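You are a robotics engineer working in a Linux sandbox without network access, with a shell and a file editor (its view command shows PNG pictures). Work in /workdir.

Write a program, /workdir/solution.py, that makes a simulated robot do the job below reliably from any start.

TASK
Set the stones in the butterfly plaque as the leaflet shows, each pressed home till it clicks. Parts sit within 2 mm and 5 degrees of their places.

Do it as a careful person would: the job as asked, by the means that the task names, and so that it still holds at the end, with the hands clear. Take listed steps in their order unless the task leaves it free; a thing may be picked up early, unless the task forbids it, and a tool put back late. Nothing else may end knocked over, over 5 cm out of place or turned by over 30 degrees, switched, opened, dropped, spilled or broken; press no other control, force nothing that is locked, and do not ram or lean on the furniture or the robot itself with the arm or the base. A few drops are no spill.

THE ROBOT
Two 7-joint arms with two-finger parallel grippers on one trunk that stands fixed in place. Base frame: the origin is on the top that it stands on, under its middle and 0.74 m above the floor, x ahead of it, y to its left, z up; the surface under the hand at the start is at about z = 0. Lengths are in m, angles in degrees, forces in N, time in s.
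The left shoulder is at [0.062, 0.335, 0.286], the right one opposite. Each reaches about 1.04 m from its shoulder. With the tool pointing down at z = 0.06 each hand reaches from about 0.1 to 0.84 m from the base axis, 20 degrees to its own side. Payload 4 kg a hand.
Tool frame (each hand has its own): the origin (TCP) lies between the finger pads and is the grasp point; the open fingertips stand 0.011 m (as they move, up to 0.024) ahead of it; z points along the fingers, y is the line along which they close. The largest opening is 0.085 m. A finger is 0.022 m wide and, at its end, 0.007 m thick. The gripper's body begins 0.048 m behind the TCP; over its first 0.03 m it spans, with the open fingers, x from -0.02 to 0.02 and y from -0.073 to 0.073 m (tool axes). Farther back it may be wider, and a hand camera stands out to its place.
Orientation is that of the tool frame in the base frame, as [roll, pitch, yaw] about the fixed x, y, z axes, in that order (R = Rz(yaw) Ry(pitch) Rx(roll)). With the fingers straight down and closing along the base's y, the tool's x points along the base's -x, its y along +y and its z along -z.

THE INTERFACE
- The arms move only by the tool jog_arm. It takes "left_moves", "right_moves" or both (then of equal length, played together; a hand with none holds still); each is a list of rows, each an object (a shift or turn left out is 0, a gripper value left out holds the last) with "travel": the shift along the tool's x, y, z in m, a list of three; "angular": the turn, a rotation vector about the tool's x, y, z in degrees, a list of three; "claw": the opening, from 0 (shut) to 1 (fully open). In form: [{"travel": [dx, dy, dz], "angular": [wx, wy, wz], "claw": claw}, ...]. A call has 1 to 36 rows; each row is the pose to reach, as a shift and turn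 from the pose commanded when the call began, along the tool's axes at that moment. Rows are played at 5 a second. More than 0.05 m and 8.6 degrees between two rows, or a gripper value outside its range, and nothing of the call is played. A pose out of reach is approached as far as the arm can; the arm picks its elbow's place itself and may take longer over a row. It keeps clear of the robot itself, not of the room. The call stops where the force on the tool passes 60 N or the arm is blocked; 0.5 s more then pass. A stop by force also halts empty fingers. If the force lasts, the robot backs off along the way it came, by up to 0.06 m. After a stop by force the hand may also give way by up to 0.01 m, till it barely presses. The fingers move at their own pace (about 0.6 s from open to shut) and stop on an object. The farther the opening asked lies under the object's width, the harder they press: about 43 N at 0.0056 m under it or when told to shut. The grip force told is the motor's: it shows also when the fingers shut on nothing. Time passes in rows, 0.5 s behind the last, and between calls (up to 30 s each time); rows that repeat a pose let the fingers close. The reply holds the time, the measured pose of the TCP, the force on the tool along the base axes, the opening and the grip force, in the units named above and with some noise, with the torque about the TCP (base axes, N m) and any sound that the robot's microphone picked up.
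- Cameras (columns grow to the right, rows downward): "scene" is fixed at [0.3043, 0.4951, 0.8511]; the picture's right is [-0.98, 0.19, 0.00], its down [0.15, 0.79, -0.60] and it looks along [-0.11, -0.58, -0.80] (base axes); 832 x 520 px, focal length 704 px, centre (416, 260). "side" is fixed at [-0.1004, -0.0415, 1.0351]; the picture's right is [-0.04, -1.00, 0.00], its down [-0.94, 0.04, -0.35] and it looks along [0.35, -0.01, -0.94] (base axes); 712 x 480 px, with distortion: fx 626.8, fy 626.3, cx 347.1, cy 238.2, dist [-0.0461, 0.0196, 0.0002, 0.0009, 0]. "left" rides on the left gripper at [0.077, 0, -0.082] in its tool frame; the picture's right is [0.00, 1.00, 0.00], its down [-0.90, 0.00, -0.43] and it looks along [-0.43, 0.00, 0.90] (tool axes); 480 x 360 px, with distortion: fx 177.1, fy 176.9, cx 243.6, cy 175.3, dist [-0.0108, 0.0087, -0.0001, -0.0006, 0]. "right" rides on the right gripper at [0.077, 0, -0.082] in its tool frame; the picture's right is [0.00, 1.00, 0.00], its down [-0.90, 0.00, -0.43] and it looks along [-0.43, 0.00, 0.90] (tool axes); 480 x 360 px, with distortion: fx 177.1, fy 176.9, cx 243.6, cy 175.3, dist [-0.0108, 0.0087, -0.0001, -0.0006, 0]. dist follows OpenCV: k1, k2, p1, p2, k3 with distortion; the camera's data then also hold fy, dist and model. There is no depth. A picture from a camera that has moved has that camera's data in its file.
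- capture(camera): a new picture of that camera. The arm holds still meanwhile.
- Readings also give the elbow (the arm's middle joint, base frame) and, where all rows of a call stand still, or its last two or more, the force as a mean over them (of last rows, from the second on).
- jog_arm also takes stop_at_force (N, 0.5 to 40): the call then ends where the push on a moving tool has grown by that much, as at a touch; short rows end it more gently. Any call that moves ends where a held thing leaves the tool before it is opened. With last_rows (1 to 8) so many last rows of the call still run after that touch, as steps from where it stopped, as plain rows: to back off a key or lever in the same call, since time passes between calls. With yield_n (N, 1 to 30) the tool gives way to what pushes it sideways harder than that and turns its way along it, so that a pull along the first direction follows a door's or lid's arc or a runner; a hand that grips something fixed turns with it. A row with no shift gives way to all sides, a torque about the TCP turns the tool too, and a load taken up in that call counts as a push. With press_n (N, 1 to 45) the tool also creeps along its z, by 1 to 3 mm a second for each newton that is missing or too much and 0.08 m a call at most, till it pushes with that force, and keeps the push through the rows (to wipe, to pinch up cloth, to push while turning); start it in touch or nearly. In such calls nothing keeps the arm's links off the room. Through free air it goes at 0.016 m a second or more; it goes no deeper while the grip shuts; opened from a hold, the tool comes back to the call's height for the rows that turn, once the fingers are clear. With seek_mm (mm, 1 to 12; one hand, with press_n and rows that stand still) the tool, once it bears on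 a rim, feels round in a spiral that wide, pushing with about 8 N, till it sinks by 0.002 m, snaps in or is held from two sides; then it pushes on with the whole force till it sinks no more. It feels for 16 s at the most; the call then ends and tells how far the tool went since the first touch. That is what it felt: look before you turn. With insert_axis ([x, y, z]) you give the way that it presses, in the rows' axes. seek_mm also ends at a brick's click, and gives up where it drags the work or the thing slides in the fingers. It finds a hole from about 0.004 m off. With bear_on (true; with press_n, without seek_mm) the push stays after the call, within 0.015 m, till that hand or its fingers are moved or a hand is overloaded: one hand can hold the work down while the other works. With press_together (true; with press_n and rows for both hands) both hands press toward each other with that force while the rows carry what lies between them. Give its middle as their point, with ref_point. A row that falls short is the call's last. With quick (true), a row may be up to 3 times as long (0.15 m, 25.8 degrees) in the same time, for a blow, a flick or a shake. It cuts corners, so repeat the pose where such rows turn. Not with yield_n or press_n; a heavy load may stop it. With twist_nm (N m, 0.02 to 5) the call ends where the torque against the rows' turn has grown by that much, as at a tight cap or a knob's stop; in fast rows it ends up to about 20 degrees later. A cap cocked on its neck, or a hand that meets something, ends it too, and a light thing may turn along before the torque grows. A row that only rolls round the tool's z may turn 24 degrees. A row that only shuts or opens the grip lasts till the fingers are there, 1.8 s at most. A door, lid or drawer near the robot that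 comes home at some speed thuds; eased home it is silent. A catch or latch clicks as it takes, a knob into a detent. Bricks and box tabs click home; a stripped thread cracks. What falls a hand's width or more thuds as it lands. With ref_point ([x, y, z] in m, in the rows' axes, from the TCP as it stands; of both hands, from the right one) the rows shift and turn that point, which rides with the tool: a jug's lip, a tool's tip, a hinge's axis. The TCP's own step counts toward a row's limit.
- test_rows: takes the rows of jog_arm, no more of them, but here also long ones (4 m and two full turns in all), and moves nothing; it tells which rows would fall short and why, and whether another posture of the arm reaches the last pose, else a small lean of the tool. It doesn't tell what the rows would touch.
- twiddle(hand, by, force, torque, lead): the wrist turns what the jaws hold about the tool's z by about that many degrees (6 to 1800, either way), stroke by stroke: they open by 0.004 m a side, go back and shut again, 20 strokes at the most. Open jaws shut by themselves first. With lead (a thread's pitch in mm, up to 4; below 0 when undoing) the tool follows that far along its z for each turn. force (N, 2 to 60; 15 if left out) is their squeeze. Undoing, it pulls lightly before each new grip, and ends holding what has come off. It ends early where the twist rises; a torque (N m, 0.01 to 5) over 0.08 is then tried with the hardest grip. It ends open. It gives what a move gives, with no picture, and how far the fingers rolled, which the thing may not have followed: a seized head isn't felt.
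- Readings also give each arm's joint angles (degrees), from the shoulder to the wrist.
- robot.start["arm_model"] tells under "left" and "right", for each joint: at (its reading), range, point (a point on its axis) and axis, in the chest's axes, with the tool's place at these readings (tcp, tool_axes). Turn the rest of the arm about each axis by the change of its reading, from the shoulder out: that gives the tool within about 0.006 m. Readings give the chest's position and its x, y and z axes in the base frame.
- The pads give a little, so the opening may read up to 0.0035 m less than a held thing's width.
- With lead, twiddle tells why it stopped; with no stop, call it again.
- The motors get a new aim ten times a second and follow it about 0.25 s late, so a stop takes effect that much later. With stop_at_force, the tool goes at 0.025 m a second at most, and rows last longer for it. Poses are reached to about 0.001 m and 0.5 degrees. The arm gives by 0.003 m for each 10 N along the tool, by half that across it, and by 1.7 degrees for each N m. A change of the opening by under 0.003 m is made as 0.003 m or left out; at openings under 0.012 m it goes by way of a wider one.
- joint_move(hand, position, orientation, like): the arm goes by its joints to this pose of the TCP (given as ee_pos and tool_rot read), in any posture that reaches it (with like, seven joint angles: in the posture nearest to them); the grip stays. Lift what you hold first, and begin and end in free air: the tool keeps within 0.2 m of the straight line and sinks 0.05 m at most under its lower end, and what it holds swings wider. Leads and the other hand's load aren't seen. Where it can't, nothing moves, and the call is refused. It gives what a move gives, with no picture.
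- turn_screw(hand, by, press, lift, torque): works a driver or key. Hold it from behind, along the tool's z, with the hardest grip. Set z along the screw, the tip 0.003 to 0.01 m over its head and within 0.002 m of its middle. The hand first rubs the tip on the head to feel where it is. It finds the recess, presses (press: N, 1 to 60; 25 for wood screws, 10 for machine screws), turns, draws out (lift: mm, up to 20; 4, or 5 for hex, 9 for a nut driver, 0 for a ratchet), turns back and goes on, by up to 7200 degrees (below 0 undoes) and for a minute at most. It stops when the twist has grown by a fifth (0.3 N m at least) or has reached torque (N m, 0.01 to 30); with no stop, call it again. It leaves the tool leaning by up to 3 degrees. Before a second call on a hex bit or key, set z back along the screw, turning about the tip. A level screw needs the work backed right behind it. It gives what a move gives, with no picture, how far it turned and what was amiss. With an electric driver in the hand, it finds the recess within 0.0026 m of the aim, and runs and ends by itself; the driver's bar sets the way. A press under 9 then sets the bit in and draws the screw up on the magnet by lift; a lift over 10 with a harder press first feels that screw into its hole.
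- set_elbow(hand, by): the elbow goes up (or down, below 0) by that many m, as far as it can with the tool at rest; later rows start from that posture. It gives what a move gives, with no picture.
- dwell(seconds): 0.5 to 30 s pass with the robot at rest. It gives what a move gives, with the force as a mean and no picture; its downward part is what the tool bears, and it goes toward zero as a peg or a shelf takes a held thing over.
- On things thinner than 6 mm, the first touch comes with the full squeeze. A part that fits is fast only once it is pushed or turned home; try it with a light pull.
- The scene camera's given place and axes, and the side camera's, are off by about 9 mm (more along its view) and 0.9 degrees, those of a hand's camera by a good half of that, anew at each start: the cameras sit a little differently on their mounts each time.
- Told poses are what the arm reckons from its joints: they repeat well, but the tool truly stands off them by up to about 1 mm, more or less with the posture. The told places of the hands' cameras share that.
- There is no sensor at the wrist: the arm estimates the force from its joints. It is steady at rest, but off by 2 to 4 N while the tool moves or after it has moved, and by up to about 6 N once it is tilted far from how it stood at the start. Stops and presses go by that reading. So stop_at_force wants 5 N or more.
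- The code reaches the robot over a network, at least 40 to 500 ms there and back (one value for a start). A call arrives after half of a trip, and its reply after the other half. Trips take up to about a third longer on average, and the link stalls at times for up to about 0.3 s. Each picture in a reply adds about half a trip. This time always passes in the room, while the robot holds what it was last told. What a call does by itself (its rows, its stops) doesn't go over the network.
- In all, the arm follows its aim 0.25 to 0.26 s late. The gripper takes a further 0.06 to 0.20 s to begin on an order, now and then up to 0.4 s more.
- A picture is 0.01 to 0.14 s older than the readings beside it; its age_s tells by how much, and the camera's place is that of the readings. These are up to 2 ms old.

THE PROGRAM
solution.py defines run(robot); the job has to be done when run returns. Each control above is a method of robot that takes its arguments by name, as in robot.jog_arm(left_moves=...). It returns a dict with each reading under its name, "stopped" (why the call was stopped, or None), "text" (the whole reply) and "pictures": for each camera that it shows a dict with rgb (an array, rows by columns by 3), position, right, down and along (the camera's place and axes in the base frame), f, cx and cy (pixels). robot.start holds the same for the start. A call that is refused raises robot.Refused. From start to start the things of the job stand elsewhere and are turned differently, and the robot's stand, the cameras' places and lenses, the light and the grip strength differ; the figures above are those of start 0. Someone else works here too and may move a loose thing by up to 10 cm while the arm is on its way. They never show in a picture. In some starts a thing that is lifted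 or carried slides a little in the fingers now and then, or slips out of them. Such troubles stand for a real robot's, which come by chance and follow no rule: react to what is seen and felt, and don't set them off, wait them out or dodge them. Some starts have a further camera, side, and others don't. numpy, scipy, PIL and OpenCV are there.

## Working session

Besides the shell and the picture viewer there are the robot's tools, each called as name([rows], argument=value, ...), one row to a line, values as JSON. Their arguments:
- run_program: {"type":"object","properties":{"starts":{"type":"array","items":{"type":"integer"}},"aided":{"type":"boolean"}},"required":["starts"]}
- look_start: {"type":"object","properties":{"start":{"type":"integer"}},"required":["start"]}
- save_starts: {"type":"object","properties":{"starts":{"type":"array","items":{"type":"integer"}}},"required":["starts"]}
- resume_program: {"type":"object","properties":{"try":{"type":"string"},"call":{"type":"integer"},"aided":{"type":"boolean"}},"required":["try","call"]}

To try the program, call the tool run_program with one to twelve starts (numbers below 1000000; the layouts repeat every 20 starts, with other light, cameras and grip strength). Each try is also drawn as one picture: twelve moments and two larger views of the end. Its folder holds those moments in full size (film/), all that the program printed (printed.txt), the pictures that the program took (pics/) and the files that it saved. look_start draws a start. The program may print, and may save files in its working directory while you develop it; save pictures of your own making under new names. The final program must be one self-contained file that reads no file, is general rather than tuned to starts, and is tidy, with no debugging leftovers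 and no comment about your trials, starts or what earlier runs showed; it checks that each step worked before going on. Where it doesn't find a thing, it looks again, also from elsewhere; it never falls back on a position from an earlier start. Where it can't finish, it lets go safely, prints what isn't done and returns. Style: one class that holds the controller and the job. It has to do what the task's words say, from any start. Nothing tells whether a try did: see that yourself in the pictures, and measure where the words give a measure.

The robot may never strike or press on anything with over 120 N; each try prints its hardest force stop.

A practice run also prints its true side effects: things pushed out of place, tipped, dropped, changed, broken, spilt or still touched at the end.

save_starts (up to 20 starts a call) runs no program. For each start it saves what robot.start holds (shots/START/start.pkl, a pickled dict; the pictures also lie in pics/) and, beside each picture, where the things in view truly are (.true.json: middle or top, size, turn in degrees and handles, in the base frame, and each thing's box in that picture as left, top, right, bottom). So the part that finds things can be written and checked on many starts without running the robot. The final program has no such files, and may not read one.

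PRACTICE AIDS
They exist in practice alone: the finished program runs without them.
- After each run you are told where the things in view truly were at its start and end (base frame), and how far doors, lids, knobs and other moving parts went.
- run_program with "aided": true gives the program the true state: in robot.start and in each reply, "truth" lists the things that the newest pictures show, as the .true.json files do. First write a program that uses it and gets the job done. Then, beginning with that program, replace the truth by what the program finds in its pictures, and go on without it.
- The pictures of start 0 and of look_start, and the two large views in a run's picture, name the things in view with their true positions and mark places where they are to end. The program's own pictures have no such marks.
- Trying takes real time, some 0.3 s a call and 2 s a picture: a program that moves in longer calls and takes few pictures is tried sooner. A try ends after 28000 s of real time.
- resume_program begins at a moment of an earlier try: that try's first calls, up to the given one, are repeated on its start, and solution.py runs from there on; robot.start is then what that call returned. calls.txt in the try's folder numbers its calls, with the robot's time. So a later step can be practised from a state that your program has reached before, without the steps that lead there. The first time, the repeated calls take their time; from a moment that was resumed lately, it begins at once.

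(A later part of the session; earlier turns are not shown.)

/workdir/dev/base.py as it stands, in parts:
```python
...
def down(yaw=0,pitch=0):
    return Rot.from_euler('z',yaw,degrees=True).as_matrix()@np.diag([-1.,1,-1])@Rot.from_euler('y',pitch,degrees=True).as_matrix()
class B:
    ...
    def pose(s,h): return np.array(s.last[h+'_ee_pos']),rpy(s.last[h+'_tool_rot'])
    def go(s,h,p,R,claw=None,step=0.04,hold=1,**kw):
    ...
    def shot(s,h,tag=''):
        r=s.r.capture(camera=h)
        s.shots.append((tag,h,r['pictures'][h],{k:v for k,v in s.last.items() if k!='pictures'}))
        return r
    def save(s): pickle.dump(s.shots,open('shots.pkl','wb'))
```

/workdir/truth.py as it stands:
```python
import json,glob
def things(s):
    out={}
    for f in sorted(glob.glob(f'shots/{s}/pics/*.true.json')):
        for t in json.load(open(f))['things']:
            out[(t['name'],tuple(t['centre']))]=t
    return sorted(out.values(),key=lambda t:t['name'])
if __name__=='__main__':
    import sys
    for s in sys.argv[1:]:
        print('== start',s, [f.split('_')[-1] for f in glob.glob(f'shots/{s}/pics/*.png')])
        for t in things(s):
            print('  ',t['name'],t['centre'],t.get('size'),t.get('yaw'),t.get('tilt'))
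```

```bash
cd /workdir; ls runs/004_start0 runs/004_start0/pics; cat runs/004_start0/calls.txt | cut -c1-200; grep -v "^left_\|^right_" runs/004_start0/printed.txt | sed "s/'truth'.*//" | cut -c1-700
cat > dev/mont.py <<'E'
import sys
from PIL import Image
# usage: mont.py out cols scale crop(l,t,r,b or -) files...
out,cols,sc,crop=sys.argv[1],int(sys.argv[2]),float(sys.argv[3]),sys.argv[4]
ims=[Image.open(f).convert('RGB') for f in sys.argv[5:]]
if crop!='-': ims=[i.crop(tuple(map(int,crop.split(',')))) for i in ims]
ims=[i.resize((int(i.width*sc),int(i.height*sc)),Image.BICUBIC) for i in ims]
w=max(i.width for i in ims);h=max(i.height for i in ims)
W=Image.new('RGB',(w*cols,h*((len(ims)+cols-1)//cols)))
for k,i in enumerate(ims): W.paste(i,((k%cols)*w,(k//cols)*h))
W.save(out)
E
python3 dev/mont.py pics/a.png 2 2 - $(ls runs/004_start0/pics/*left.png | sed -n 2,5p)
```

```text
runs/004_start0:
calls.txt
film
film.png
pics
printed.txt
shots.pkl
solution.py

runs/004_start0/pics:
000_left.json
000_left.png
000_right.json
000_right.png
000_scene.json
000_scene.png
000_side.json
000_side.png
002_left.json
002_left.png
004_left.json
004_left.png
007_left.json
007_left.png
009_left.json
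009_left.png
010_scene.json
010_scene.png
011_side.json
011_side.png
015_left.json
015_left.png
018_left.json
018_left.png
020_left.json
020_left.png
1 2.0 s jog_arm
2 2.1 s capture
3 3.5 s jog_arm
4 3.6 s capture
5 5.3 s jog_arm
6 5.4 s capture
7 7.0 s jog_arm
8 7.1 s capture
9 7.2 s capture
10 7.3 s capture
11 8.6 s jog_arm
12 10.4 s jog_arm
13 11.5 s jog_arm
14 11.6 s capture
15 12.8 s jog_arm
16 12.9 s capture
17 14.4 s jog_arm
18 14.4 s capture
19 15.7 s jog_arm
20 15.7 s test_rows
21 15.8 s test_rows
22 15.9 s test_rows
left go [ 0.28 -0.07  0.2 ] err [ 0.1 -0.3 -0.5] [-0.  0. -0.] stop None F [-2.0, -0.5, -0.6] open 0.0853 0.0 clock 2.0 pics []
clock: 2.0
left joints allow a turn about the tool's z of: [110.0, -350.0]
chest position: [0.0001, -0.0, 0.2858]
chest axes: [[1.0, 0.0, 0.0], [0.0, 1.0, 0.0], [0.0, 0.0, 1.0]]
dict_keys(['stopped', 'text', 'clock', 'left_ee_pos', 'left_tool_rot', 'left_ft_force', 'left_moment', 'left_opening', 'left_gripper_force', 'left_joint angles', 'left_elbow', 'right_ee_pos', 'right_tool_rot', 'right_ft_force', 'right_moment', 'right_opening', 'right_gripper_force', 'right_joint angles', 'right_elbow', "left joints allow a turn about the tool's z of", 'chest position', 'chest axes', 
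taken
dict_keys(['stopped', 'text', 'taken', 
left go [ 0.27 -0.07  0.1 ] err [-0.1 -0.1  0.5] [-0.  0. -0.] stop None F [-2.0, -0.2, 0.9] open 0.0853 0.1 clock 3.5 pics []
left go [ 0.26 -0.07  0.06] err [ 0.4  0.4 -0.1] [-0.1  0.  -0. ] stop None F [-1.5, -1.0, -0.1] open 0.026 0.0 clock 5.3 pics []
left go [ 0.26 -0.07  0.06] err [ 0.2 -0.6 -0.5] [-0.  0. -0.] stop None F [-0.7, -0.2, -0.5] open 0.0 34.7 clock 7.0 pics []
left go [ 0.26 -0.07  0.1 ] err [0.2 0.2 0.5] [ 0.3 -0.3  0. ] stop None F [-1.5, -1.2, 0.4] open 0.0853 0.1 clock 8.6 pics []
left go [0.3  0.11 0.1 ] err [-0.9  1.  -0.1] [-0.1  0.3 -0.1] stop None F [-2.6, -0.8, -0.6] open 0.0853 0.1 clock 10.4 pics []
left go [0.3   0.11  0.055] err [-0.3 -1.3 -0.7] [ 0.  -0.  -0.1] stop None F [-1.1, -0.9, 0.4] open 0.0853 0.0 clock 11.5 pics []
left go [0.33  0.08  0.035] err [ 0.9  0.5 -0.2] [-0.1  0.  -0. ] stop None F [-0.8, 0.7, 0.9] open 0.0853 0.1 clock 12.8 pics []
left go [0.26 0.13 0.05] err [ 0.  -0.3  0.3] [ 0.  -0.1 -0. ] stop None F [-1.3, -1.3, -2.6] open 0.0853 0.1 clock 14.4 pics []
left go [0.26 0.13 0.1 ] err [0.1 0.4 0. ] [ 0.  -0.1 -0. ] stop None F [-2.1, 0.1, -0.9] open 0.0853 0.0 clock 15.7 pics []
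{'stopped': None, 'text': 'left hand would fall short: row 1 (row 1: joint 4 at its end (1 is at the shoulder); short by 0.138 m and 0.0 degrees; no clear posture reaches the last pose from here; it does with the tool turned by [-21.0, 21.0, 0.0] degrees about the base axes)', 'left hand would fall short': 'row 1 (row 1: joint 4 at its end (1 is at the shoulder); short by 0.138 m and 0.0 degrees; no clear posture reaches the last pose from here; it does with the tool turned by [-21.0, 21.0, 0.0] degrees about the base axes)', 
{'stopped': None, 'text': 'left hand would fall short: row 1 (row 1: the arm would meet the other arm; short by 0.126 m and 0.0 degrees; no clear posture reaches the last pose from here)', 'left hand would fall short': 'row 1 (row 1: the arm would meet the other arm; short by 0.126 m and 0.0 degrees; no clear posture reaches the last pose from here)', 
{'stopped': None, 'text': 'right hand would fall short: row 1 (row 1: joint 4 at its end (1 is at the shoulder); short by 0.145 m and 0.0 degrees; no clear posture reaches the last pose from here; it does with the tool turned by [0.0, 30.0, 0.0] degrees about the base axes)', 'right hand would fall short': 'row 1 (row 1: joint 4 at its end (1 is at the shoulder); short by 0.145 m and 0.0 degrees; no clear posture reaches the last pose from here; it does with the tool turned by [0.0, 30.0, 0.0] degrees about the base axes)', 
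```

View /workdir/pics/a.png

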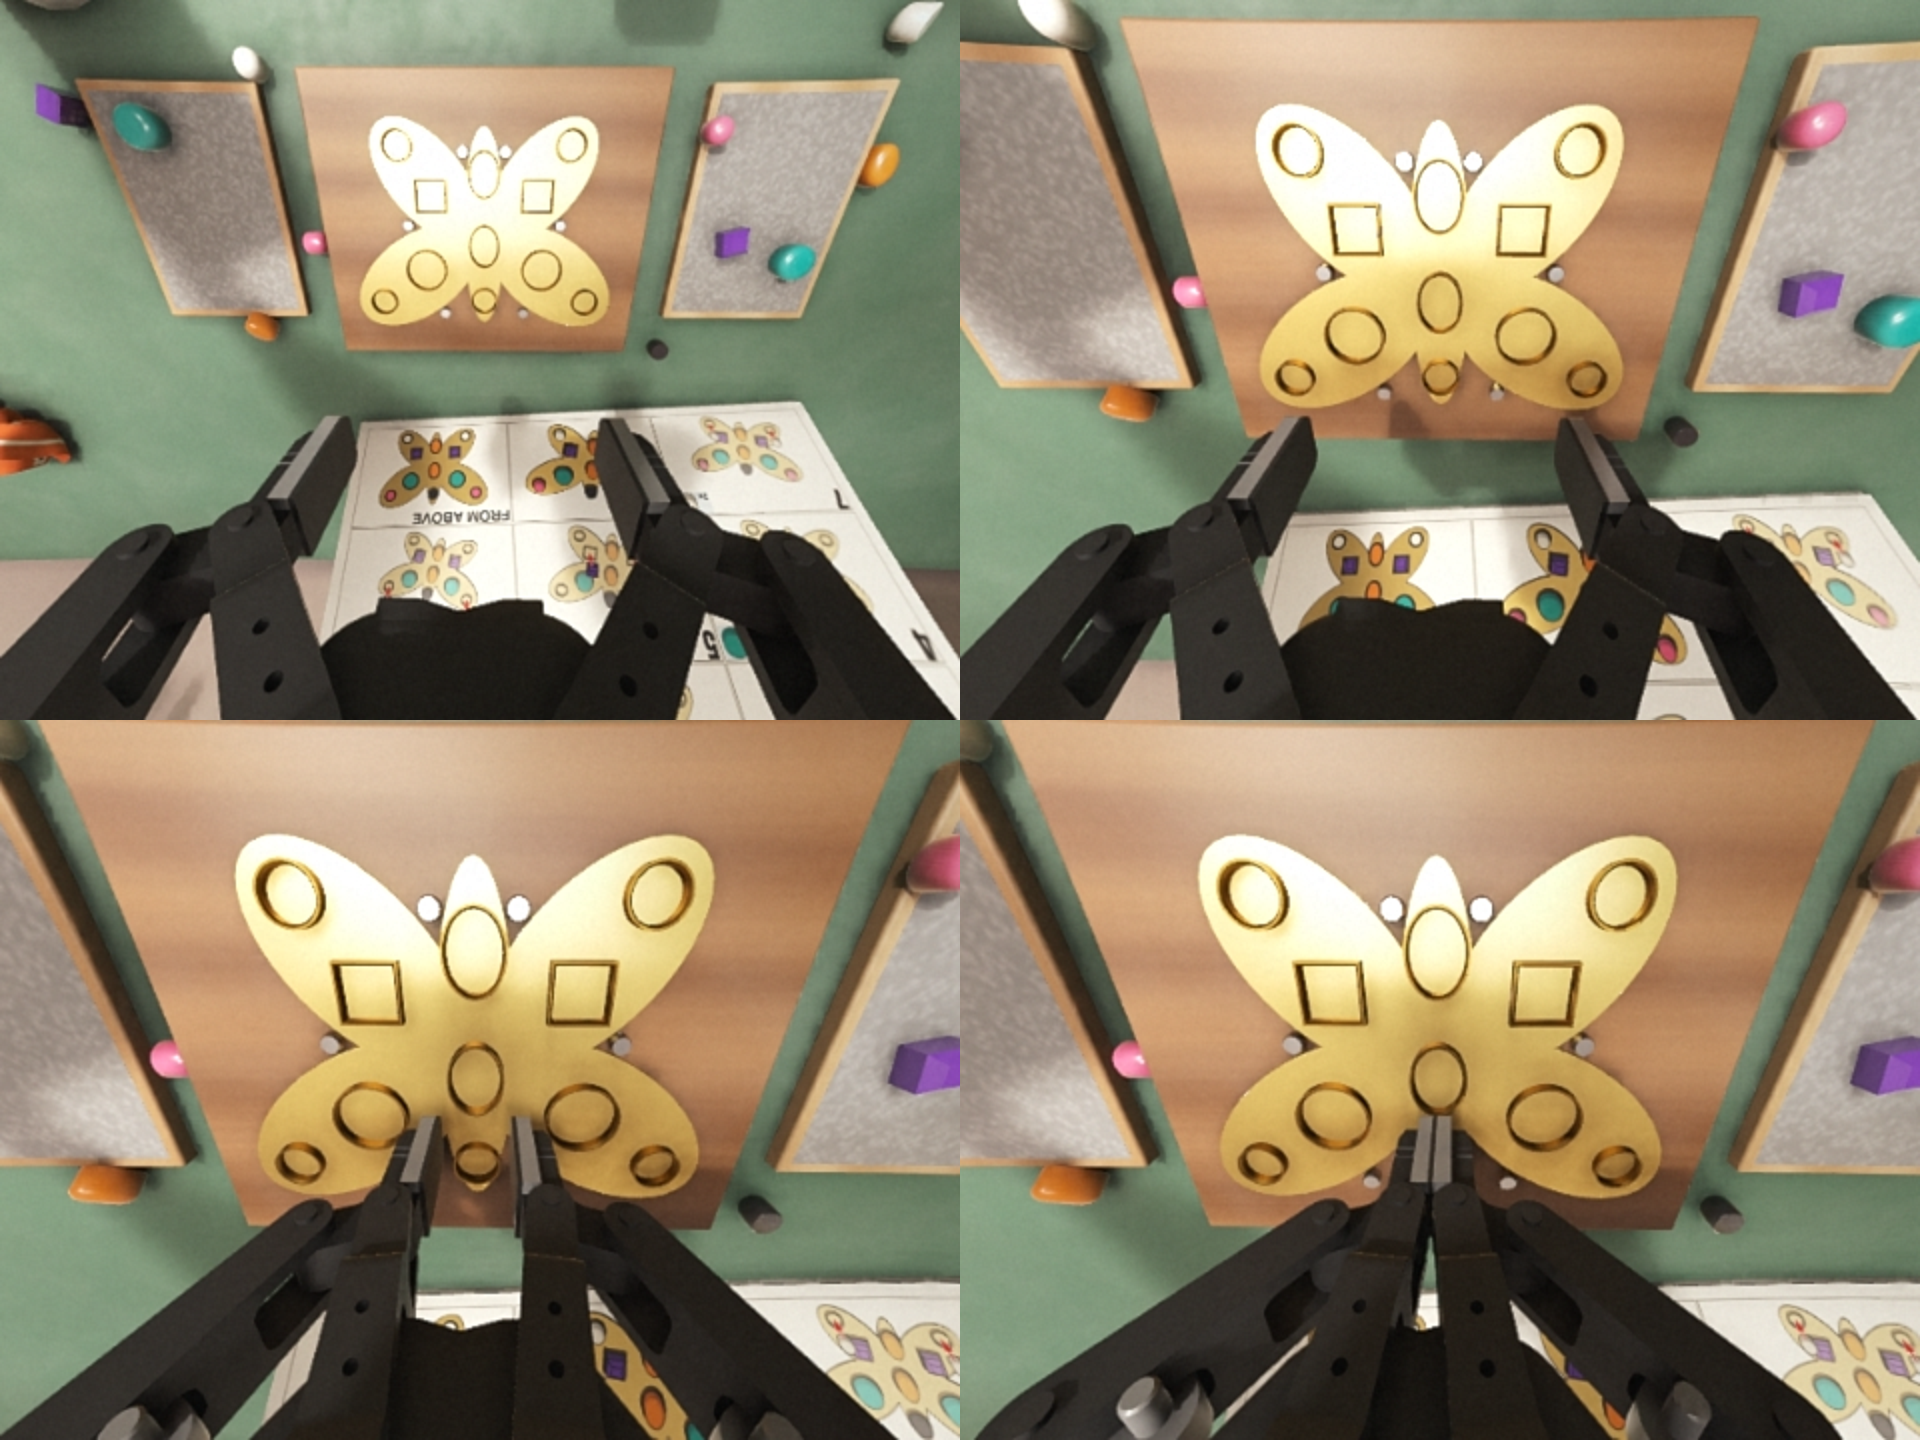

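```bash
cd /workdir; python3 - <<'E'
from PIL import Image
fs=['015','018','020']
W=Image.new('RGB',(1440,1080))
for i,f in enumerate(fs):
    im=Image.open(f'runs/004_start0/pics/{f}_left.png').crop((120,0,400,210)).resize((720,540),Image.BICUBIC)
    W.paste(im,((i%2)*720,(i//2)*540))
im=Image.open(f'runs/004_start0/pics/009_left.png').crop((170,150,310,255)).resize((720,540),Image.BICUBIC)
W.paste(im,(720,540))
W.save('pics/a.png')
E
```

```text
(no output)
```

View /workdir/pics/a.png

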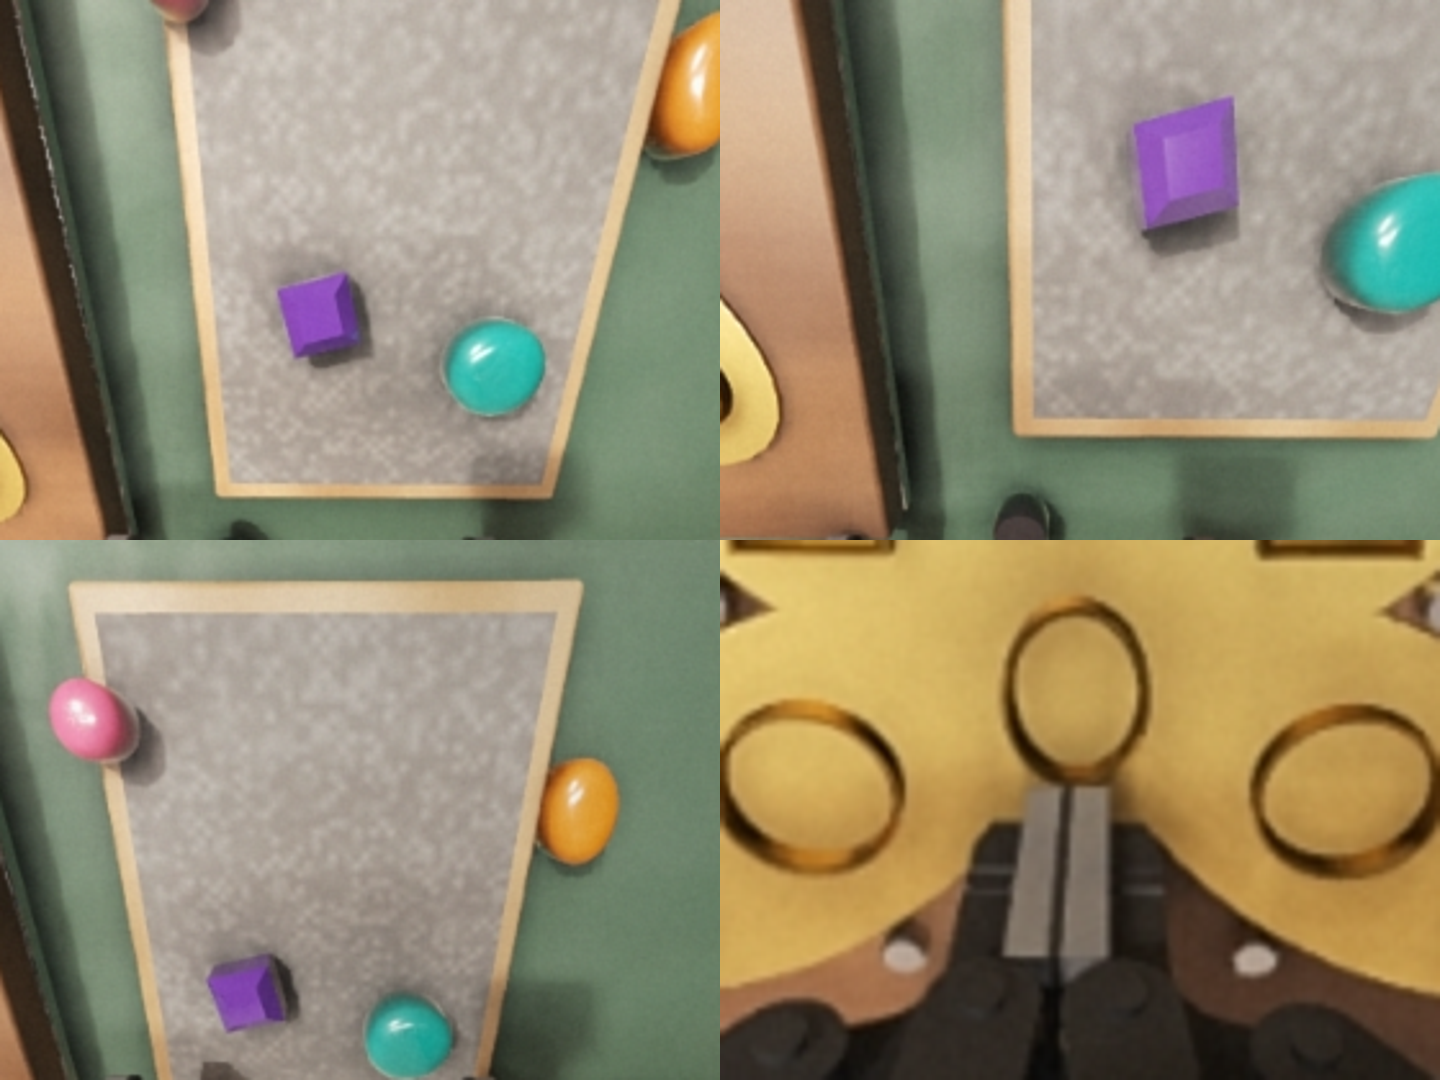

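```bash
cd /workdir
cat >> dev/base.py <<'E'
class Kin:
    def __init__(s,start,h):
        m=start['arm_model'][h]
        s.q0=np.radians(m['at']); s.lim=np.radians(m['range'])
        A=np.array(start['chest axes']).T; c=np.array(start['chest position'])
        s.pt=np.array(m['point'])@A.T+c; s.ax=np.array(m['axis'])@A.T; s.ax/=np.linalg.norm(s.ax,axis=1)[:,None]
        s.tcp=A@np.array(m['tcp'])+c; s.R=Rot.from_matrix(A@np.array(m['tool_axes']).T).as_matrix()
    def fk(s,q):
        R=np.eye(3);t=np.zeros(3);P=[];A=[]
        for i in range(7):
            P.append(R@s.pt[i]+t);A.append(R@s.ax[i])
            Ri=Rot.from_rotvec(s.ax[i]*(q[i]-s.q0[i])).as_matrix()
            t=t+R@(s.pt[i]-Ri@s.pt[i]);R=R@Ri
        return R@s.tcp+t,R@s.R,np.array(P),np.array(A)
E
cat > dev/e2.py <<'E'
def run(robot):
    b=B(robot); K={h:Kin(robot.start,h) for h in('left','right')}
    def chk(h):
        q=np.radians(b.last[h+'_joint angles']); p,R,P,A=K[h].fk(q)
        print('   q',b.last[h+'_joint angles'],'fk err',np.round((p-b.pose(h)[0])*1000,1))
    def jm(h,p,R,like=None):
        t=b.last['clock']
        try:
            kw={} if like is None else dict(like=like)
            b.last=robot.joint_move(hand=h,position=list(p),orientation=list(Rot.from_matrix(R).as_euler('xyz',degrees=True)),**kw)
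            print('jm',h,p,'err',np.round((b.pose(h)[0]-p)*1000,1),'dt',b.last['clock']-t,b.last['stopped'],[l for l in b.last['text'].split('\n') if not l.startswith(('left','right','chest','clock'))]); chk(h)
        except robot.Refused as e: print('refused',e)
    jm('right',np.array([0.15,-0.62,0.35]),down(-70),[-80,10,0,100,0,70,-90]); b.shot('right','room')
    c=np.array([0.281,0.03,0])
    b.go('left',c+[0.02,0,0.3],down()); chk('left'); b.shot('left','room')
    b.go('left',c+[0.02,0,0.12],down()); chk('left'); b.shot('left','pl')
    for yaw in (-60,-120,-180,-120,-60,0,60):
        b.go('left',c+[0.02,0,0.12],down(yaw)); chk('left')
        if yaw in(-120,-180,60): b.shot('left','pl')
    for yaw,pit,z,dx,dy in ((0,0,0.06,0.03,0),(0,0,0.06,0.06,0.04),(0,0,0.06,0.06,-0.04),(-90,0,0.06,0,-0.06),(-90,0,0.06,0.0,0),(-90,20,0.08,0,-0.04),(-90,-25,0.08,0,0),(0,0,0.06,0,0),(60,0,0.06,0.02,0.04)):
        b.go('left',c+[dx,dy,z],down(yaw,pit)); chk('left'); b.shot('left','pl')
    b.go('left',c+[0,0,0.2],down(-45))
    for yaw,pit,p in ((-90,0,[0.29,-0.2,0.06]),(-90,-25,[0.29,-0.17,0.08]),(-90,-40,[0.29,-0.16,0.08]),(-90,-40,[0.34,-0.16,0.08]),(-90,-40,[0.23,-0.2,0.08]),(-90,0,[0.23,-0.28,0.05]),(-45,0,[0.26,-0.26,0.05])):
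        b.go('left',p,down(yaw,pit)); chk('left'); b.shot('left','st')
    b.go('left',c+[0,0,0.3],down())
    jm('left',np.array([0.15,0.62,0.35]),down(70),[-80,10,0,100,0,70,90]); b.shot('left','room'); b.shot('scene'); b.shot('side')
    b.save()
E
cat dev/base.py dev/e2.py > solution.py; python3 - <<'E'
import sys; sys.path.insert(0,'dev')
from base import *
for p in (-25,25): print(p,down(0,p)@np.array([0.077,0,-0.082]))
st=pickle.load(open('shots/11/start.pkl','rb'))
for h in('left','right'):
    K=Kin(st,h)
    for q in ([0,0,0,0,0,0,0],[-80,10,0,100,0,70,90],[-80,10,0,100,0,70,-90],[0,10,0,100,0,70,90]):
        p,R,P,A=K.fk(np.radians(q)); print(h,q,p.round(3),Rot.from_matrix(R).as_euler('xyz',degrees=True).round())
E
```

```text
-25 [-0.1044404   0.          0.04177563]
25 [-0.035131    0.          0.10685884]
left [0, 0, 0, 0, 0, 0, 0] [0.06  0.329 1.331] [   0.    0. -180.]
left [-80, 10, 0, 100, 0, 70, 90] [0.125 0.693 0.283] [-180.    0.  -10.]
left [-80, 10, 0, 100, 0, 70, -90] [0.125 0.693 0.283] [180.  -0. 170.]
left [0, 10, 0, 100, 0, 70, 90] [0.428 0.329 0.283] [-180.    0.  -90.]
right [0, 0, 0, 0, 0, 0, 0] [ 0.06  -0.329  1.331] [   0.    0. -180.]
right [-80, 10, 0, 100, 0, 70, 90] [ 0.125 -0.693  0.283] [180.  -0.  10.]
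right [-80, 10, 0, 100, 0, 70, -90] [ 0.125 -0.693  0.283] [-180.    0. -170.]
right [0, 10, 0, 100, 0, 70, 90] [ 0.429 -0.328  0.283] [180.  -0.  90.]
```

```bash
cd /workdir; python3 - <<'E'
s=open('dev/e2.py').read()
s=s.replace("down(-70),[-80,10,0,100,0,70,-90]","down(-120),[-80,10,0,100,0,70,130]")
s=s.replace("down(70),[-80,10,0,100,0,70,90]","down(120),[-80,10,0,100,0,70,130]")
s=s.replace("(-60,-120,-180,-120,-60,0,60)","(60,120,180,240,180,120,60,0)").replace("if yaw in(-120,-180,60): b.shot('left','pl')","b.shot('left','pl')")
s=s.replace("((0,0,0.06,0.03,0),(0,0,0.06,0.06,0.04),(0,0,0.06,0.06,-0.04),(-90,0,0.06,0,-0.06),(-90,0,0.06,0.0,0),(-90,20,0.08,0,-0.04),(-90,-25,0.08,0,0),(0,0,0.06,0,0),(60,0,0.06,0.02,0.04))",
"((0,0,0.06,0.03,0),(0,0,0.06,0.06,0.04),(0,0,0.06,0.06,-0.04),(90,0,0.06,0,0.06),(90,0,0.06,0.0,0),(90,20,0.08,0,0.04),(180,0,0.06,-0.05,0),(270,0,0.06,0,-0.06),(270,-25,0.08,0,0))")
s=s.replace("b.go('left',c+[0,0,0.2],down(-45))","b.go('left',c+[0,0,0.12],down(270))")
s=s.replace("(-45,0,[0.26,-0.26,0.05])","(220,0,[0.2,-0.26,0.05])")
s=s.replace("b.go('left',c+[0,0,0.3],down())\n","b.go('left',c+[0,0,0.3],down(120))\n")
open('dev/e2.py','w').write(s)
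E
cat dev/base.py dev/e2.py > solution.py
```

```text
(no output)
```

run_program(starts=[11], aided=true)

```text
start 11: the program ran to its end; ended at 86 s after 60 calls; force stops 0; side effects: none; picture: runs/005_start11/film.png
truly, at the start (base frame, m): black round stone middle [0.233, 0.297, 0.018], turned 89.0 degrees; orange oval stone middle [0.219, 0.214, 0.018], turned 23.0 degrees; orange oval stone middle [0.347, -0.217, 0.018], turned -37.0 degrees; teal round stone middle [0.279, 0.272, 0.018], turned -85.0 degrees; pink round stone middle [0.326, 0.209, 0.018], turned -63.0 degrees; purple square stone middle [0.343, 0.249, 0.018], turned 30.0 degrees; white round stone middle [0.284, 0.22, 0.018], turned -85.0 degrees; teal round stone middle [0.286, -0.131, 0.018], turned -177.0 degrees; pink round stone middle [0.335, -0.137, 0.018], turned -77.0 degrees; purple square stone middle [0.237, -0.241, 0.011], turned 17.0 degrees; white round stone middle [0.229, -0.17, 0.018], turned 23.0 degrees; butterfly plaque leaflet middle [0.543, 0.046, 0.133], turned -85.0 degrees; stone board middle [0.275, -0.169, 0.005], turned -89.0 degrees; stone board middle [0.281, 0.246, 0.005], turned -85.0 degrees; butterfly plaque middle [0.281, 0.03, 0.027], turned -90.0 degrees; setting block middle [0.28, 0.03, 0.015], turned -90.0 degrees
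truly, at the end (base frame, m): black round stone middle [0.233, 0.297, 0.018], turned 89.0 degrees; orange oval stone middle [0.219, 0.214, 0.018], turned 23.0 degrees; orange oval stone middle [0.347, -0.217, 0.018], turned -37.0 degrees; teal round stone middle [0.279, 0.272, 0.018], turned -85.0 degrees; pink round stone middle [0.326, 0.209, 0.018], turned -63.0 degrees; purple square stone middle [0.343, 0.249, 0.018], turned 30.0 degrees; white round stone middle [0.284, 0.22, 0.018], turned -85.0 degrees; teal round stone middle [0.286, -0.131, 0.018], turned -177.0 degrees; pink round stone middle [0.335, -0.137, 0.018], turned -77.0 degrees; purple square stone middle [0.237, -0.241, 0.011], turned 17.0 degrees; white round stone middle [0.229, -0.17, 0.018], turned 23.0 degrees
k err [ 0.1 -0.4  0.2]
left go [0.231 0.03  0.06 ] err [ 0.3 -0.1  0. ] [-0.1  0.   0. ] stop None F [-1.1, -0.6, 0.5] open 0.0853 0.0 clock 45.5 pics []
   q [70.4, 29.7, 14.0, 124.9, -15.6, 26.9, -44.2] fk err [-0.   0.3  0.1]
left go [ 0.281 -0.03   0.06 ] err [0.  0.6 0.3] [0.3 0.1 0.1] stop None F [-0.8, -2.1, -0.2] open 0.0853 0.0 clock 49.0 pics []
   q [85.8, 40.7, 40.9, 110.9, -38.4, 43.2, -112.5] fk err [-0.3 -0.1 -0.2]
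left go [0.281 0.03  0.08 ] err [-0.3  0.  -0.7] [-0.1  -0.09 -0.06] stop None F [-3.8, -1.0, 0.2] open 0.0853 0.0 clock 51.5 pics []
   q [43.7, 26.8, 8.3, 137.2, -89.3, 23.6, -40.8] fk err [-0.3 -0.8  0. ]
left go [0.281 0.03  0.12 ] err [0.6 0.5 0.1] [-0.2 -0.   0.3] stop None F [-1.3, -0.7, 0.9] open 0.0853 0.1 clock 54.0 pics []
left go [ 0.29 -0.2   0.06] err [-1.8 -0.2 -0.7] [0.2 0.1 0. ] stop None F [-0.3, -0.7, 0.3] open 0.0853 0.1 clock 56.1 pics []
   q [86.1, 54.7, 38.4, 76.8, -35.4, 60.8, -132.2] fk err [-0.2  0.4 -0.6]
left go [ 0.29 -0.17  0.08] err [ 0.9 -0.1  0.5] [-0.1   0.09 -0.24] stop None F [-1.8, 0.0, 0.8] open 0.0853 0.2 clock 58.1 pics []
   q [64.7, 37.7, 10.2, 108.0, -57.7, 23.1, -95.8] fk err [ 0.1  0.1 -0.2]
left go [ 0.29 -0.16  0.08] err [ 0.4  0.1 -0.3] [0.1  0.15 0.07] stop None F [-3.8, -0.2, 2.0] open 0.0853 0.1 clock 60.7 pics []
   q [13.5, 58.0, -59.3, 119.8, -55.9, -21.8, -72.5] fk err [-0.3 -0.3  0.6]
left go [ 0.34 -0.16  0.08] err [-0.5 -0.6  0.1] [-0.2  -0.38  0.02] stop None F [-3.4, -1.7, 0.2] open 0.0853 0.1 clock 62.2 pics []
   q [13.0, 54.8, -51.4, 114.2, -60.4, -10.9, -65.7] fk err [-0.   0.5 -0.1]
left go [ 0.23 -0.2   0.08] err [-0.3  0.5  0.4] [0.1 0.  0.1] stop None F [-2.0, -0.6, 0.8] open 0.0853 0.0 clock 64.1 pics []
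   q [23.4, 60.1, -62.4, 119.8, -54.7, -31.7, -80.5] fk err [ 0.1 -0.1  0.9]
left go [ 0.23 -0.28  0.05] err [-0.6  0.  -0.4] [-0.2  0.3 -0.3] stop None F [-0.1, -1.7, 0.6] open 0.0853 0.0 clock 67.1 pics []
   q [55.5, 67.2, -49.9, 59.5, -132.3, -71.4, -9.2] fk err [ 0.6 -0.1 -0. ]
left go [ 0.2  -0.26  0.05] err [0.6 0.  0.2] [-0.01 -0.14  0.1 ] stop None F [-0.9, -1.2, -0.1] open 0.0853 0.1 clock 69.6 pics []
   q [53.3, 67.7, -58.0, 67.3, -124.3, -72.2, 31.4] fk err [-0.4 -0.1 -0.1]
left go [0.281 0.03  0.3  ] err [-0.1 -0.5  1.5] [0.12 0.19 0.  ] stop None F [-2.6, -0.5, 0.5] open 0.0853 0.1 clock 73.3 pics []
jm left [0.15 0.62 0.35] err [-0.3  0.1 -0.2] dt 12.400000000000006 None []
   q [-60.9, -1.2, 12.0, 99.8, 0.2, 81.5, 133.0] fk err [-0.4  0.4  0.2]
```

```bash
cd /workdir; grep -A1 "^jm\|refused" runs/005_start11/printed.txt | head; grep "   q" runs/005_start11/printed.txt | head -14; ls runs/005_start11/pics/*.png | tr '\n' ' '; P=runs/005_start11/pics; python3 dev/mont.py pics/a.png 2 1 - $(ls $P/*right.png | tail -1) $(ls $P/*left.png | tail -1) $(ls $P/*scene.png | tail -1) $(ls $P/*side.png | tail -1)
```

```text
jm right [ 0.15 -0.62  0.35] err [-0.1  0.   0.2] dt 4.0 None []
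   q [-63.7, -1.4, 9.2, 99.9, 0.1, 81.3, 132.8] fk err [0.2 0.1 0.4]
--
jm left [0.15 0.62 0.35] err [-0.3  0.1 -0.2] dt 12.400000000000006 None []
   q [-60.9, -1.2, 12.0, 99.8, 0.2, 81.5, 133.0] fk err [-0.4  0.4  0.2]
   q [-63.7, -1.4, 9.2, 99.9, 0.1, 81.3, 132.8] fk err [0.2 0.1 0.4]
   q [4.4, 23.4, -66.6, 93.4, 22.0, 77.8, 105.9] fk err [0.1 0.2 0.4]
   q [15.0, 36.3, -52.9, 112.8, 38.0, 50.1, 91.6] fk err [-0.3 -0.1  0.3]
   q [24.7, 30.5, -36.7, 112.6, 25.2, 45.2, 44.3] fk err [ 0.   0.3 -0.3]
   q [36.1, 27.0, -20.0, 113.3, 13.2, 41.8, -4.2] fk err [0.1 0.2 0.1]
   q [48.8, 25.2, -3.4, 113.8, 2.7, 41.1, -53.9] fk err [-0.3  0.4  0.2]
   q [60.4, 25.1, 12.6, 114.4, -8.1, 41.3, -102.6] fk err [-0.8 -0.1 -0.1]
   q [48.0, 25.2, -3.6, 113.8, 2.0, 40.9, -52.9] fk err [ 0.  -0.1  0.5]
   q [36.8, 26.7, -19.6, 113.5, 13.3, 41.8, -4.4] fk err [0.1 0.3 0.4]
   q [25.2, 30.3, -36.1, 112.8, 25.0, 44.9, 44.5] fk err [-0.3 -0.1  0.3]
   q [14.8, 36.4, -53.3, 112.6, 38.3, 50.3, 91.4] fk err [ 0.3 -0.4  0.3]
   q [19.1, 42.8, -45.9, 114.8, 46.1, 42.7, 86.3] fk err [-0.6  0.5  0.1]
   q [11.1, 42.3, -46.4, 116.3, 46.7, 42.0, 92.7] fk err [-0.3 -0.3  0.3]
   q [21.5, 47.0, -45.8, 104.9, 44.7, 48.3, 89.9] fk err [-0.4  0.7  0.2]
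runs/005_start11/pics/000_left.png runs/005_start11/pics/000_right.png runs/005_start11/pics/000_scene.png runs/005_start11/pics/000_side.png runs/005_start11/pics/002_right.png runs/005_start11/pics/005_left.png runs/005_start11/pics/007_left.png runs/005_start11/pics/009_left.png runs/005_start11/pics/012_left.png runs/005_start11/pics/015_left.png runs/005_start11/pics/017_left.png runs/005_start11/pics/020_left.png runs/005_start11/pics/022_left.png runs/005_start11/pics/025_left.png runs/005_start11/pics/027_left.png runs/005_start11/pics/029_left.png runs/005_start11/pics/032_left.png runs/005_start11/pics/034_left.png runs/005_start11/pics/037_left.png runs/005_start11/pics/039_left.png runs/005_start11/pics/041_left.png runs/005_start11/pics/044_left.png runs/005_start11/pics/046_left.png runs/005_start11/pics/049_left.png runs/005_start11/pics/052_left.png runs/005_start11/pics/055_left.png runs/005_start11/pics/057_left.png runs/005_start11/pics/059_left.png runs/005_start11/pics/062_left.png runs/005_start11/pics/064_left.png runs/005_start11/pics/067_left.png runs/005_start11/pics/071_left.png runs/005_start11/pics/072_scene.png runs/005_start11/pics/073_side.png 
```

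View /workdir/pics/a.png

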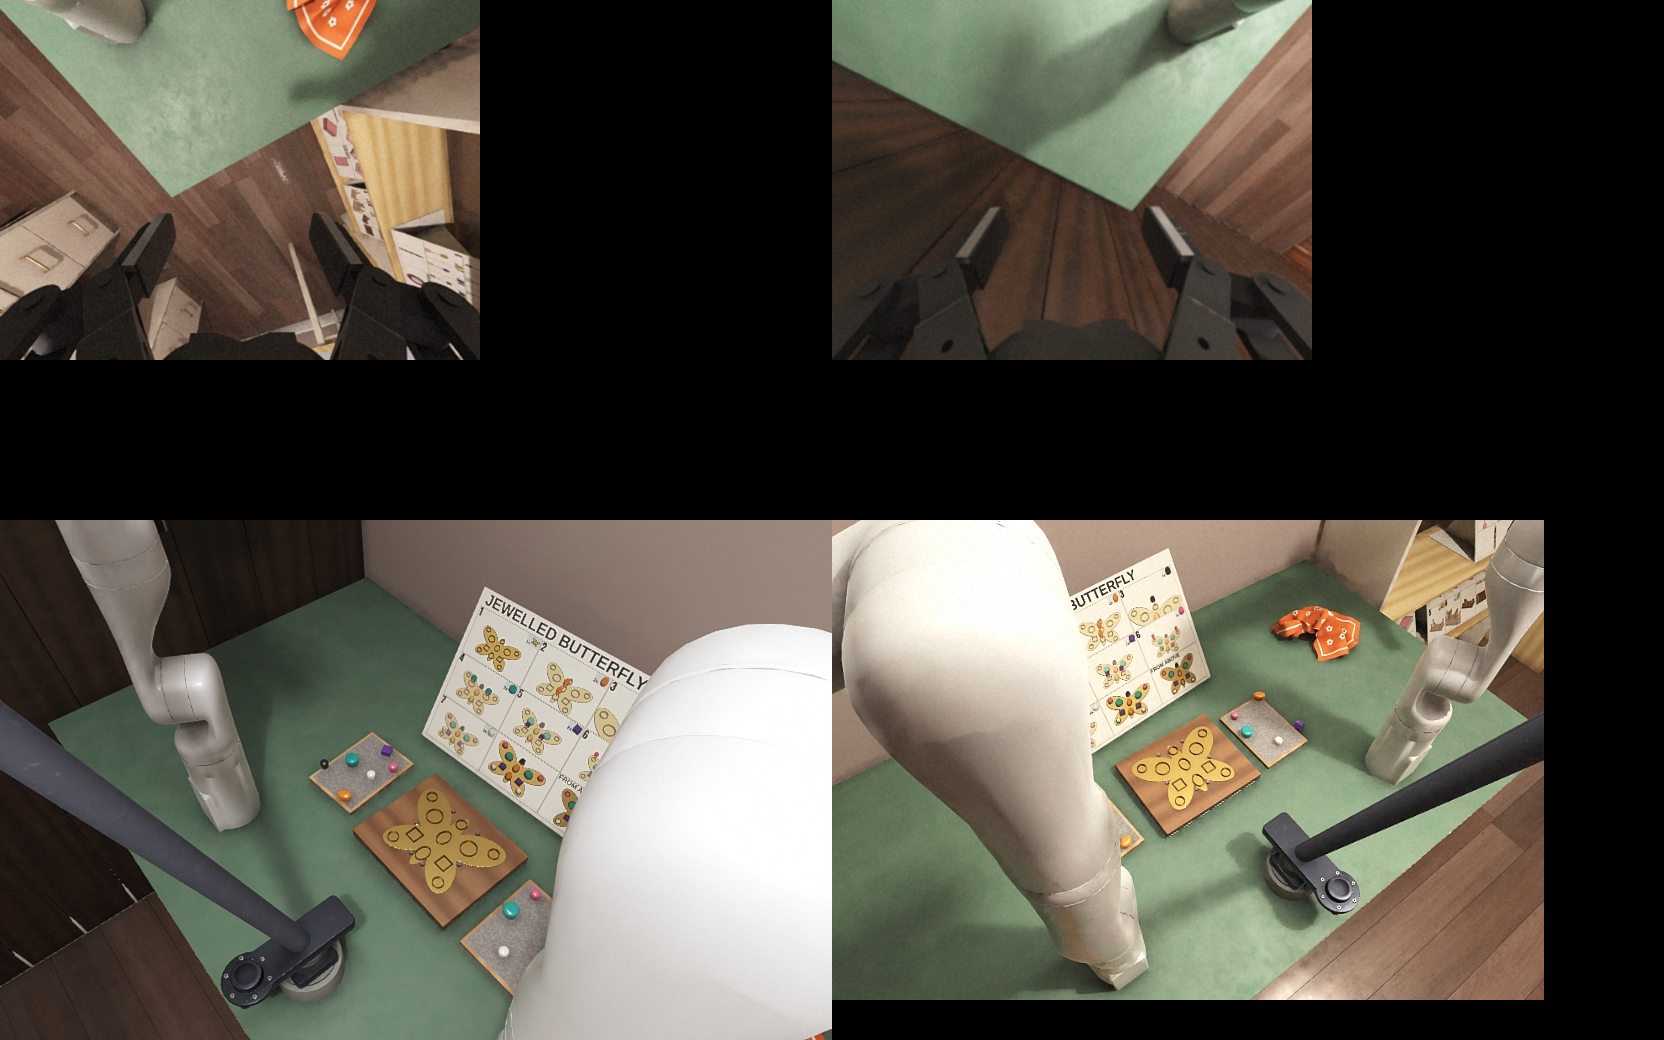

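```bash
cd /workdir; cat > dev/cam.py <<'E'
import numpy as np, cv2
class Cam:
    def __init__(s,p):
        s.c=np.array(p['position'],float); R=np.array([p['right'],p['down'],p['along']],float).T
        u,_,v=np.linalg.svd(R); s.R=u@v
        s.K=np.array([[p['f'],0,p['cx']],[0,p.get('fy',p['f']),p['cy']],[0,0,1.]]); s.d=np.array(p.get('dist',[0]*5),float)
    def ray(s,uv):
        n=cv2.undistortPoints(np.array(uv,float).reshape(-1,1,2),s.K,s.d).reshape(-1,2)
        d=np.c_[n,np.ones(len(n))]@s.R.T; return d/np.linalg.norm(d,axis=1)[:,None]
    def plane(s,uv,z):
        d=s.ray(uv); return s.c+d*((z-s.c[2])/d[:,2])[:,None]
    def proj(s,P):
        q=(np.asarray(P,float)-s.c)@s.R; x,y=q[...,0]/q[...,2],q[...,1]/q[...,2]; k1,k2,p1,p2,k3=s.d
        r=x*x+y*y; g=1+r*(k1+r*(k2+r*k3))
        return np.stack([s.K[0,0]*(x*g+2*p1*x*y+p2*(r+2*x*x))+s.K[0,2],s.K[1,1]*(y*g+p1*(r+2*y*y)+2*p2*x*y)+s.K[1,2]],-1)
def tri(pairs):
    A=np.zeros((3,3));b=np.zeros(3)
    for c,uv in pairs:
        d=c.ray([uv])[0];M=np.eye(3)-np.outer(d,d);A+=M;b+=M@c.c
    return np.linalg.solve(A,b)
E
python3 - <<'E'
import sys,pickle; sys.path.insert(0,'dev')
from cam import *
S=pickle.load(open('runs/005_start11/shots.pkl','rb'))
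sc=Cam(S[-2][2]); sd=Cam(S[-1][2])
print('corners',sc.plane([[364,57],[49,204]],0), sd.plane([[1309-832,561-520]],0))
print('clamp front',tri([(sc,(343,378)),(sd,(1265-832,822-520))]),tri([(sc,(355,396)),(sd,(1286-832,813-520))]))
print('pole foot',tri([(sc,(298,418)),(sd,(1306-832,853-520))]))
n1=np.cross(*sc.ray([(298,418),(0,212)])); n2=np.cross(*sd.ray([(1306-832,853-520),(711,744-520)])); d=np.cross(n1,n2); print(d/np.linalg.norm(d))
print('base',sc.plane([[222,309],[258,292]],0))
print([ (i,s[0]) for i,s in enumerate(S)])
E
P=runs/005_start11/pics; python3 dev/mont.py pics/a.png 2 2.6 90,40,390,230 $P/052_left.png $P/055_left.png $P/057_left.png $P/059_left.png $P/062_left.png $P/064_left.png
```

```text
corners [[ 6.30119185e-01  7.49298586e-01  0.00000000e+00]
 [-1.49447141e-01  7.46234066e-01  1.11022302e-16]] [[ 0.68741069 -0.71265361  0.        ]]
clamp front [0.06765233 0.01245156 0.11908018] [ 0.06027638 -0.02380238  0.12763859]
pole foot [-0.01369075 -0.00159647  0.12812729]
[-0.24843034  0.06866265  0.96621313]
base [[-0.00368908  0.3056521   0.        ]
 [ 0.06250726  0.29702748  0.        ]]
[(0, 'room'), (1, 'room'), (2, 'pl'), (3, 'pl'), (4, 'pl'), (5, 'pl'), (6, 'pl'), (7, 'pl'), (8, 'pl'), (9, 'pl'), (10, 'pl'), (11, 'pl'), (12, 'pl'), (13, 'pl'), (14, 'pl'), (15, 'pl'), (16, 'pl'), (17, 'pl'), (18, 'pl'), (19, 'pl'), (20, 'st'), (21, 'st'), (22, 'st'), (23, 'st'), (24, 'st'), (25, 'st'), (26, 'st'), (27, 'room'), (28, ''), (29, '')]
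```

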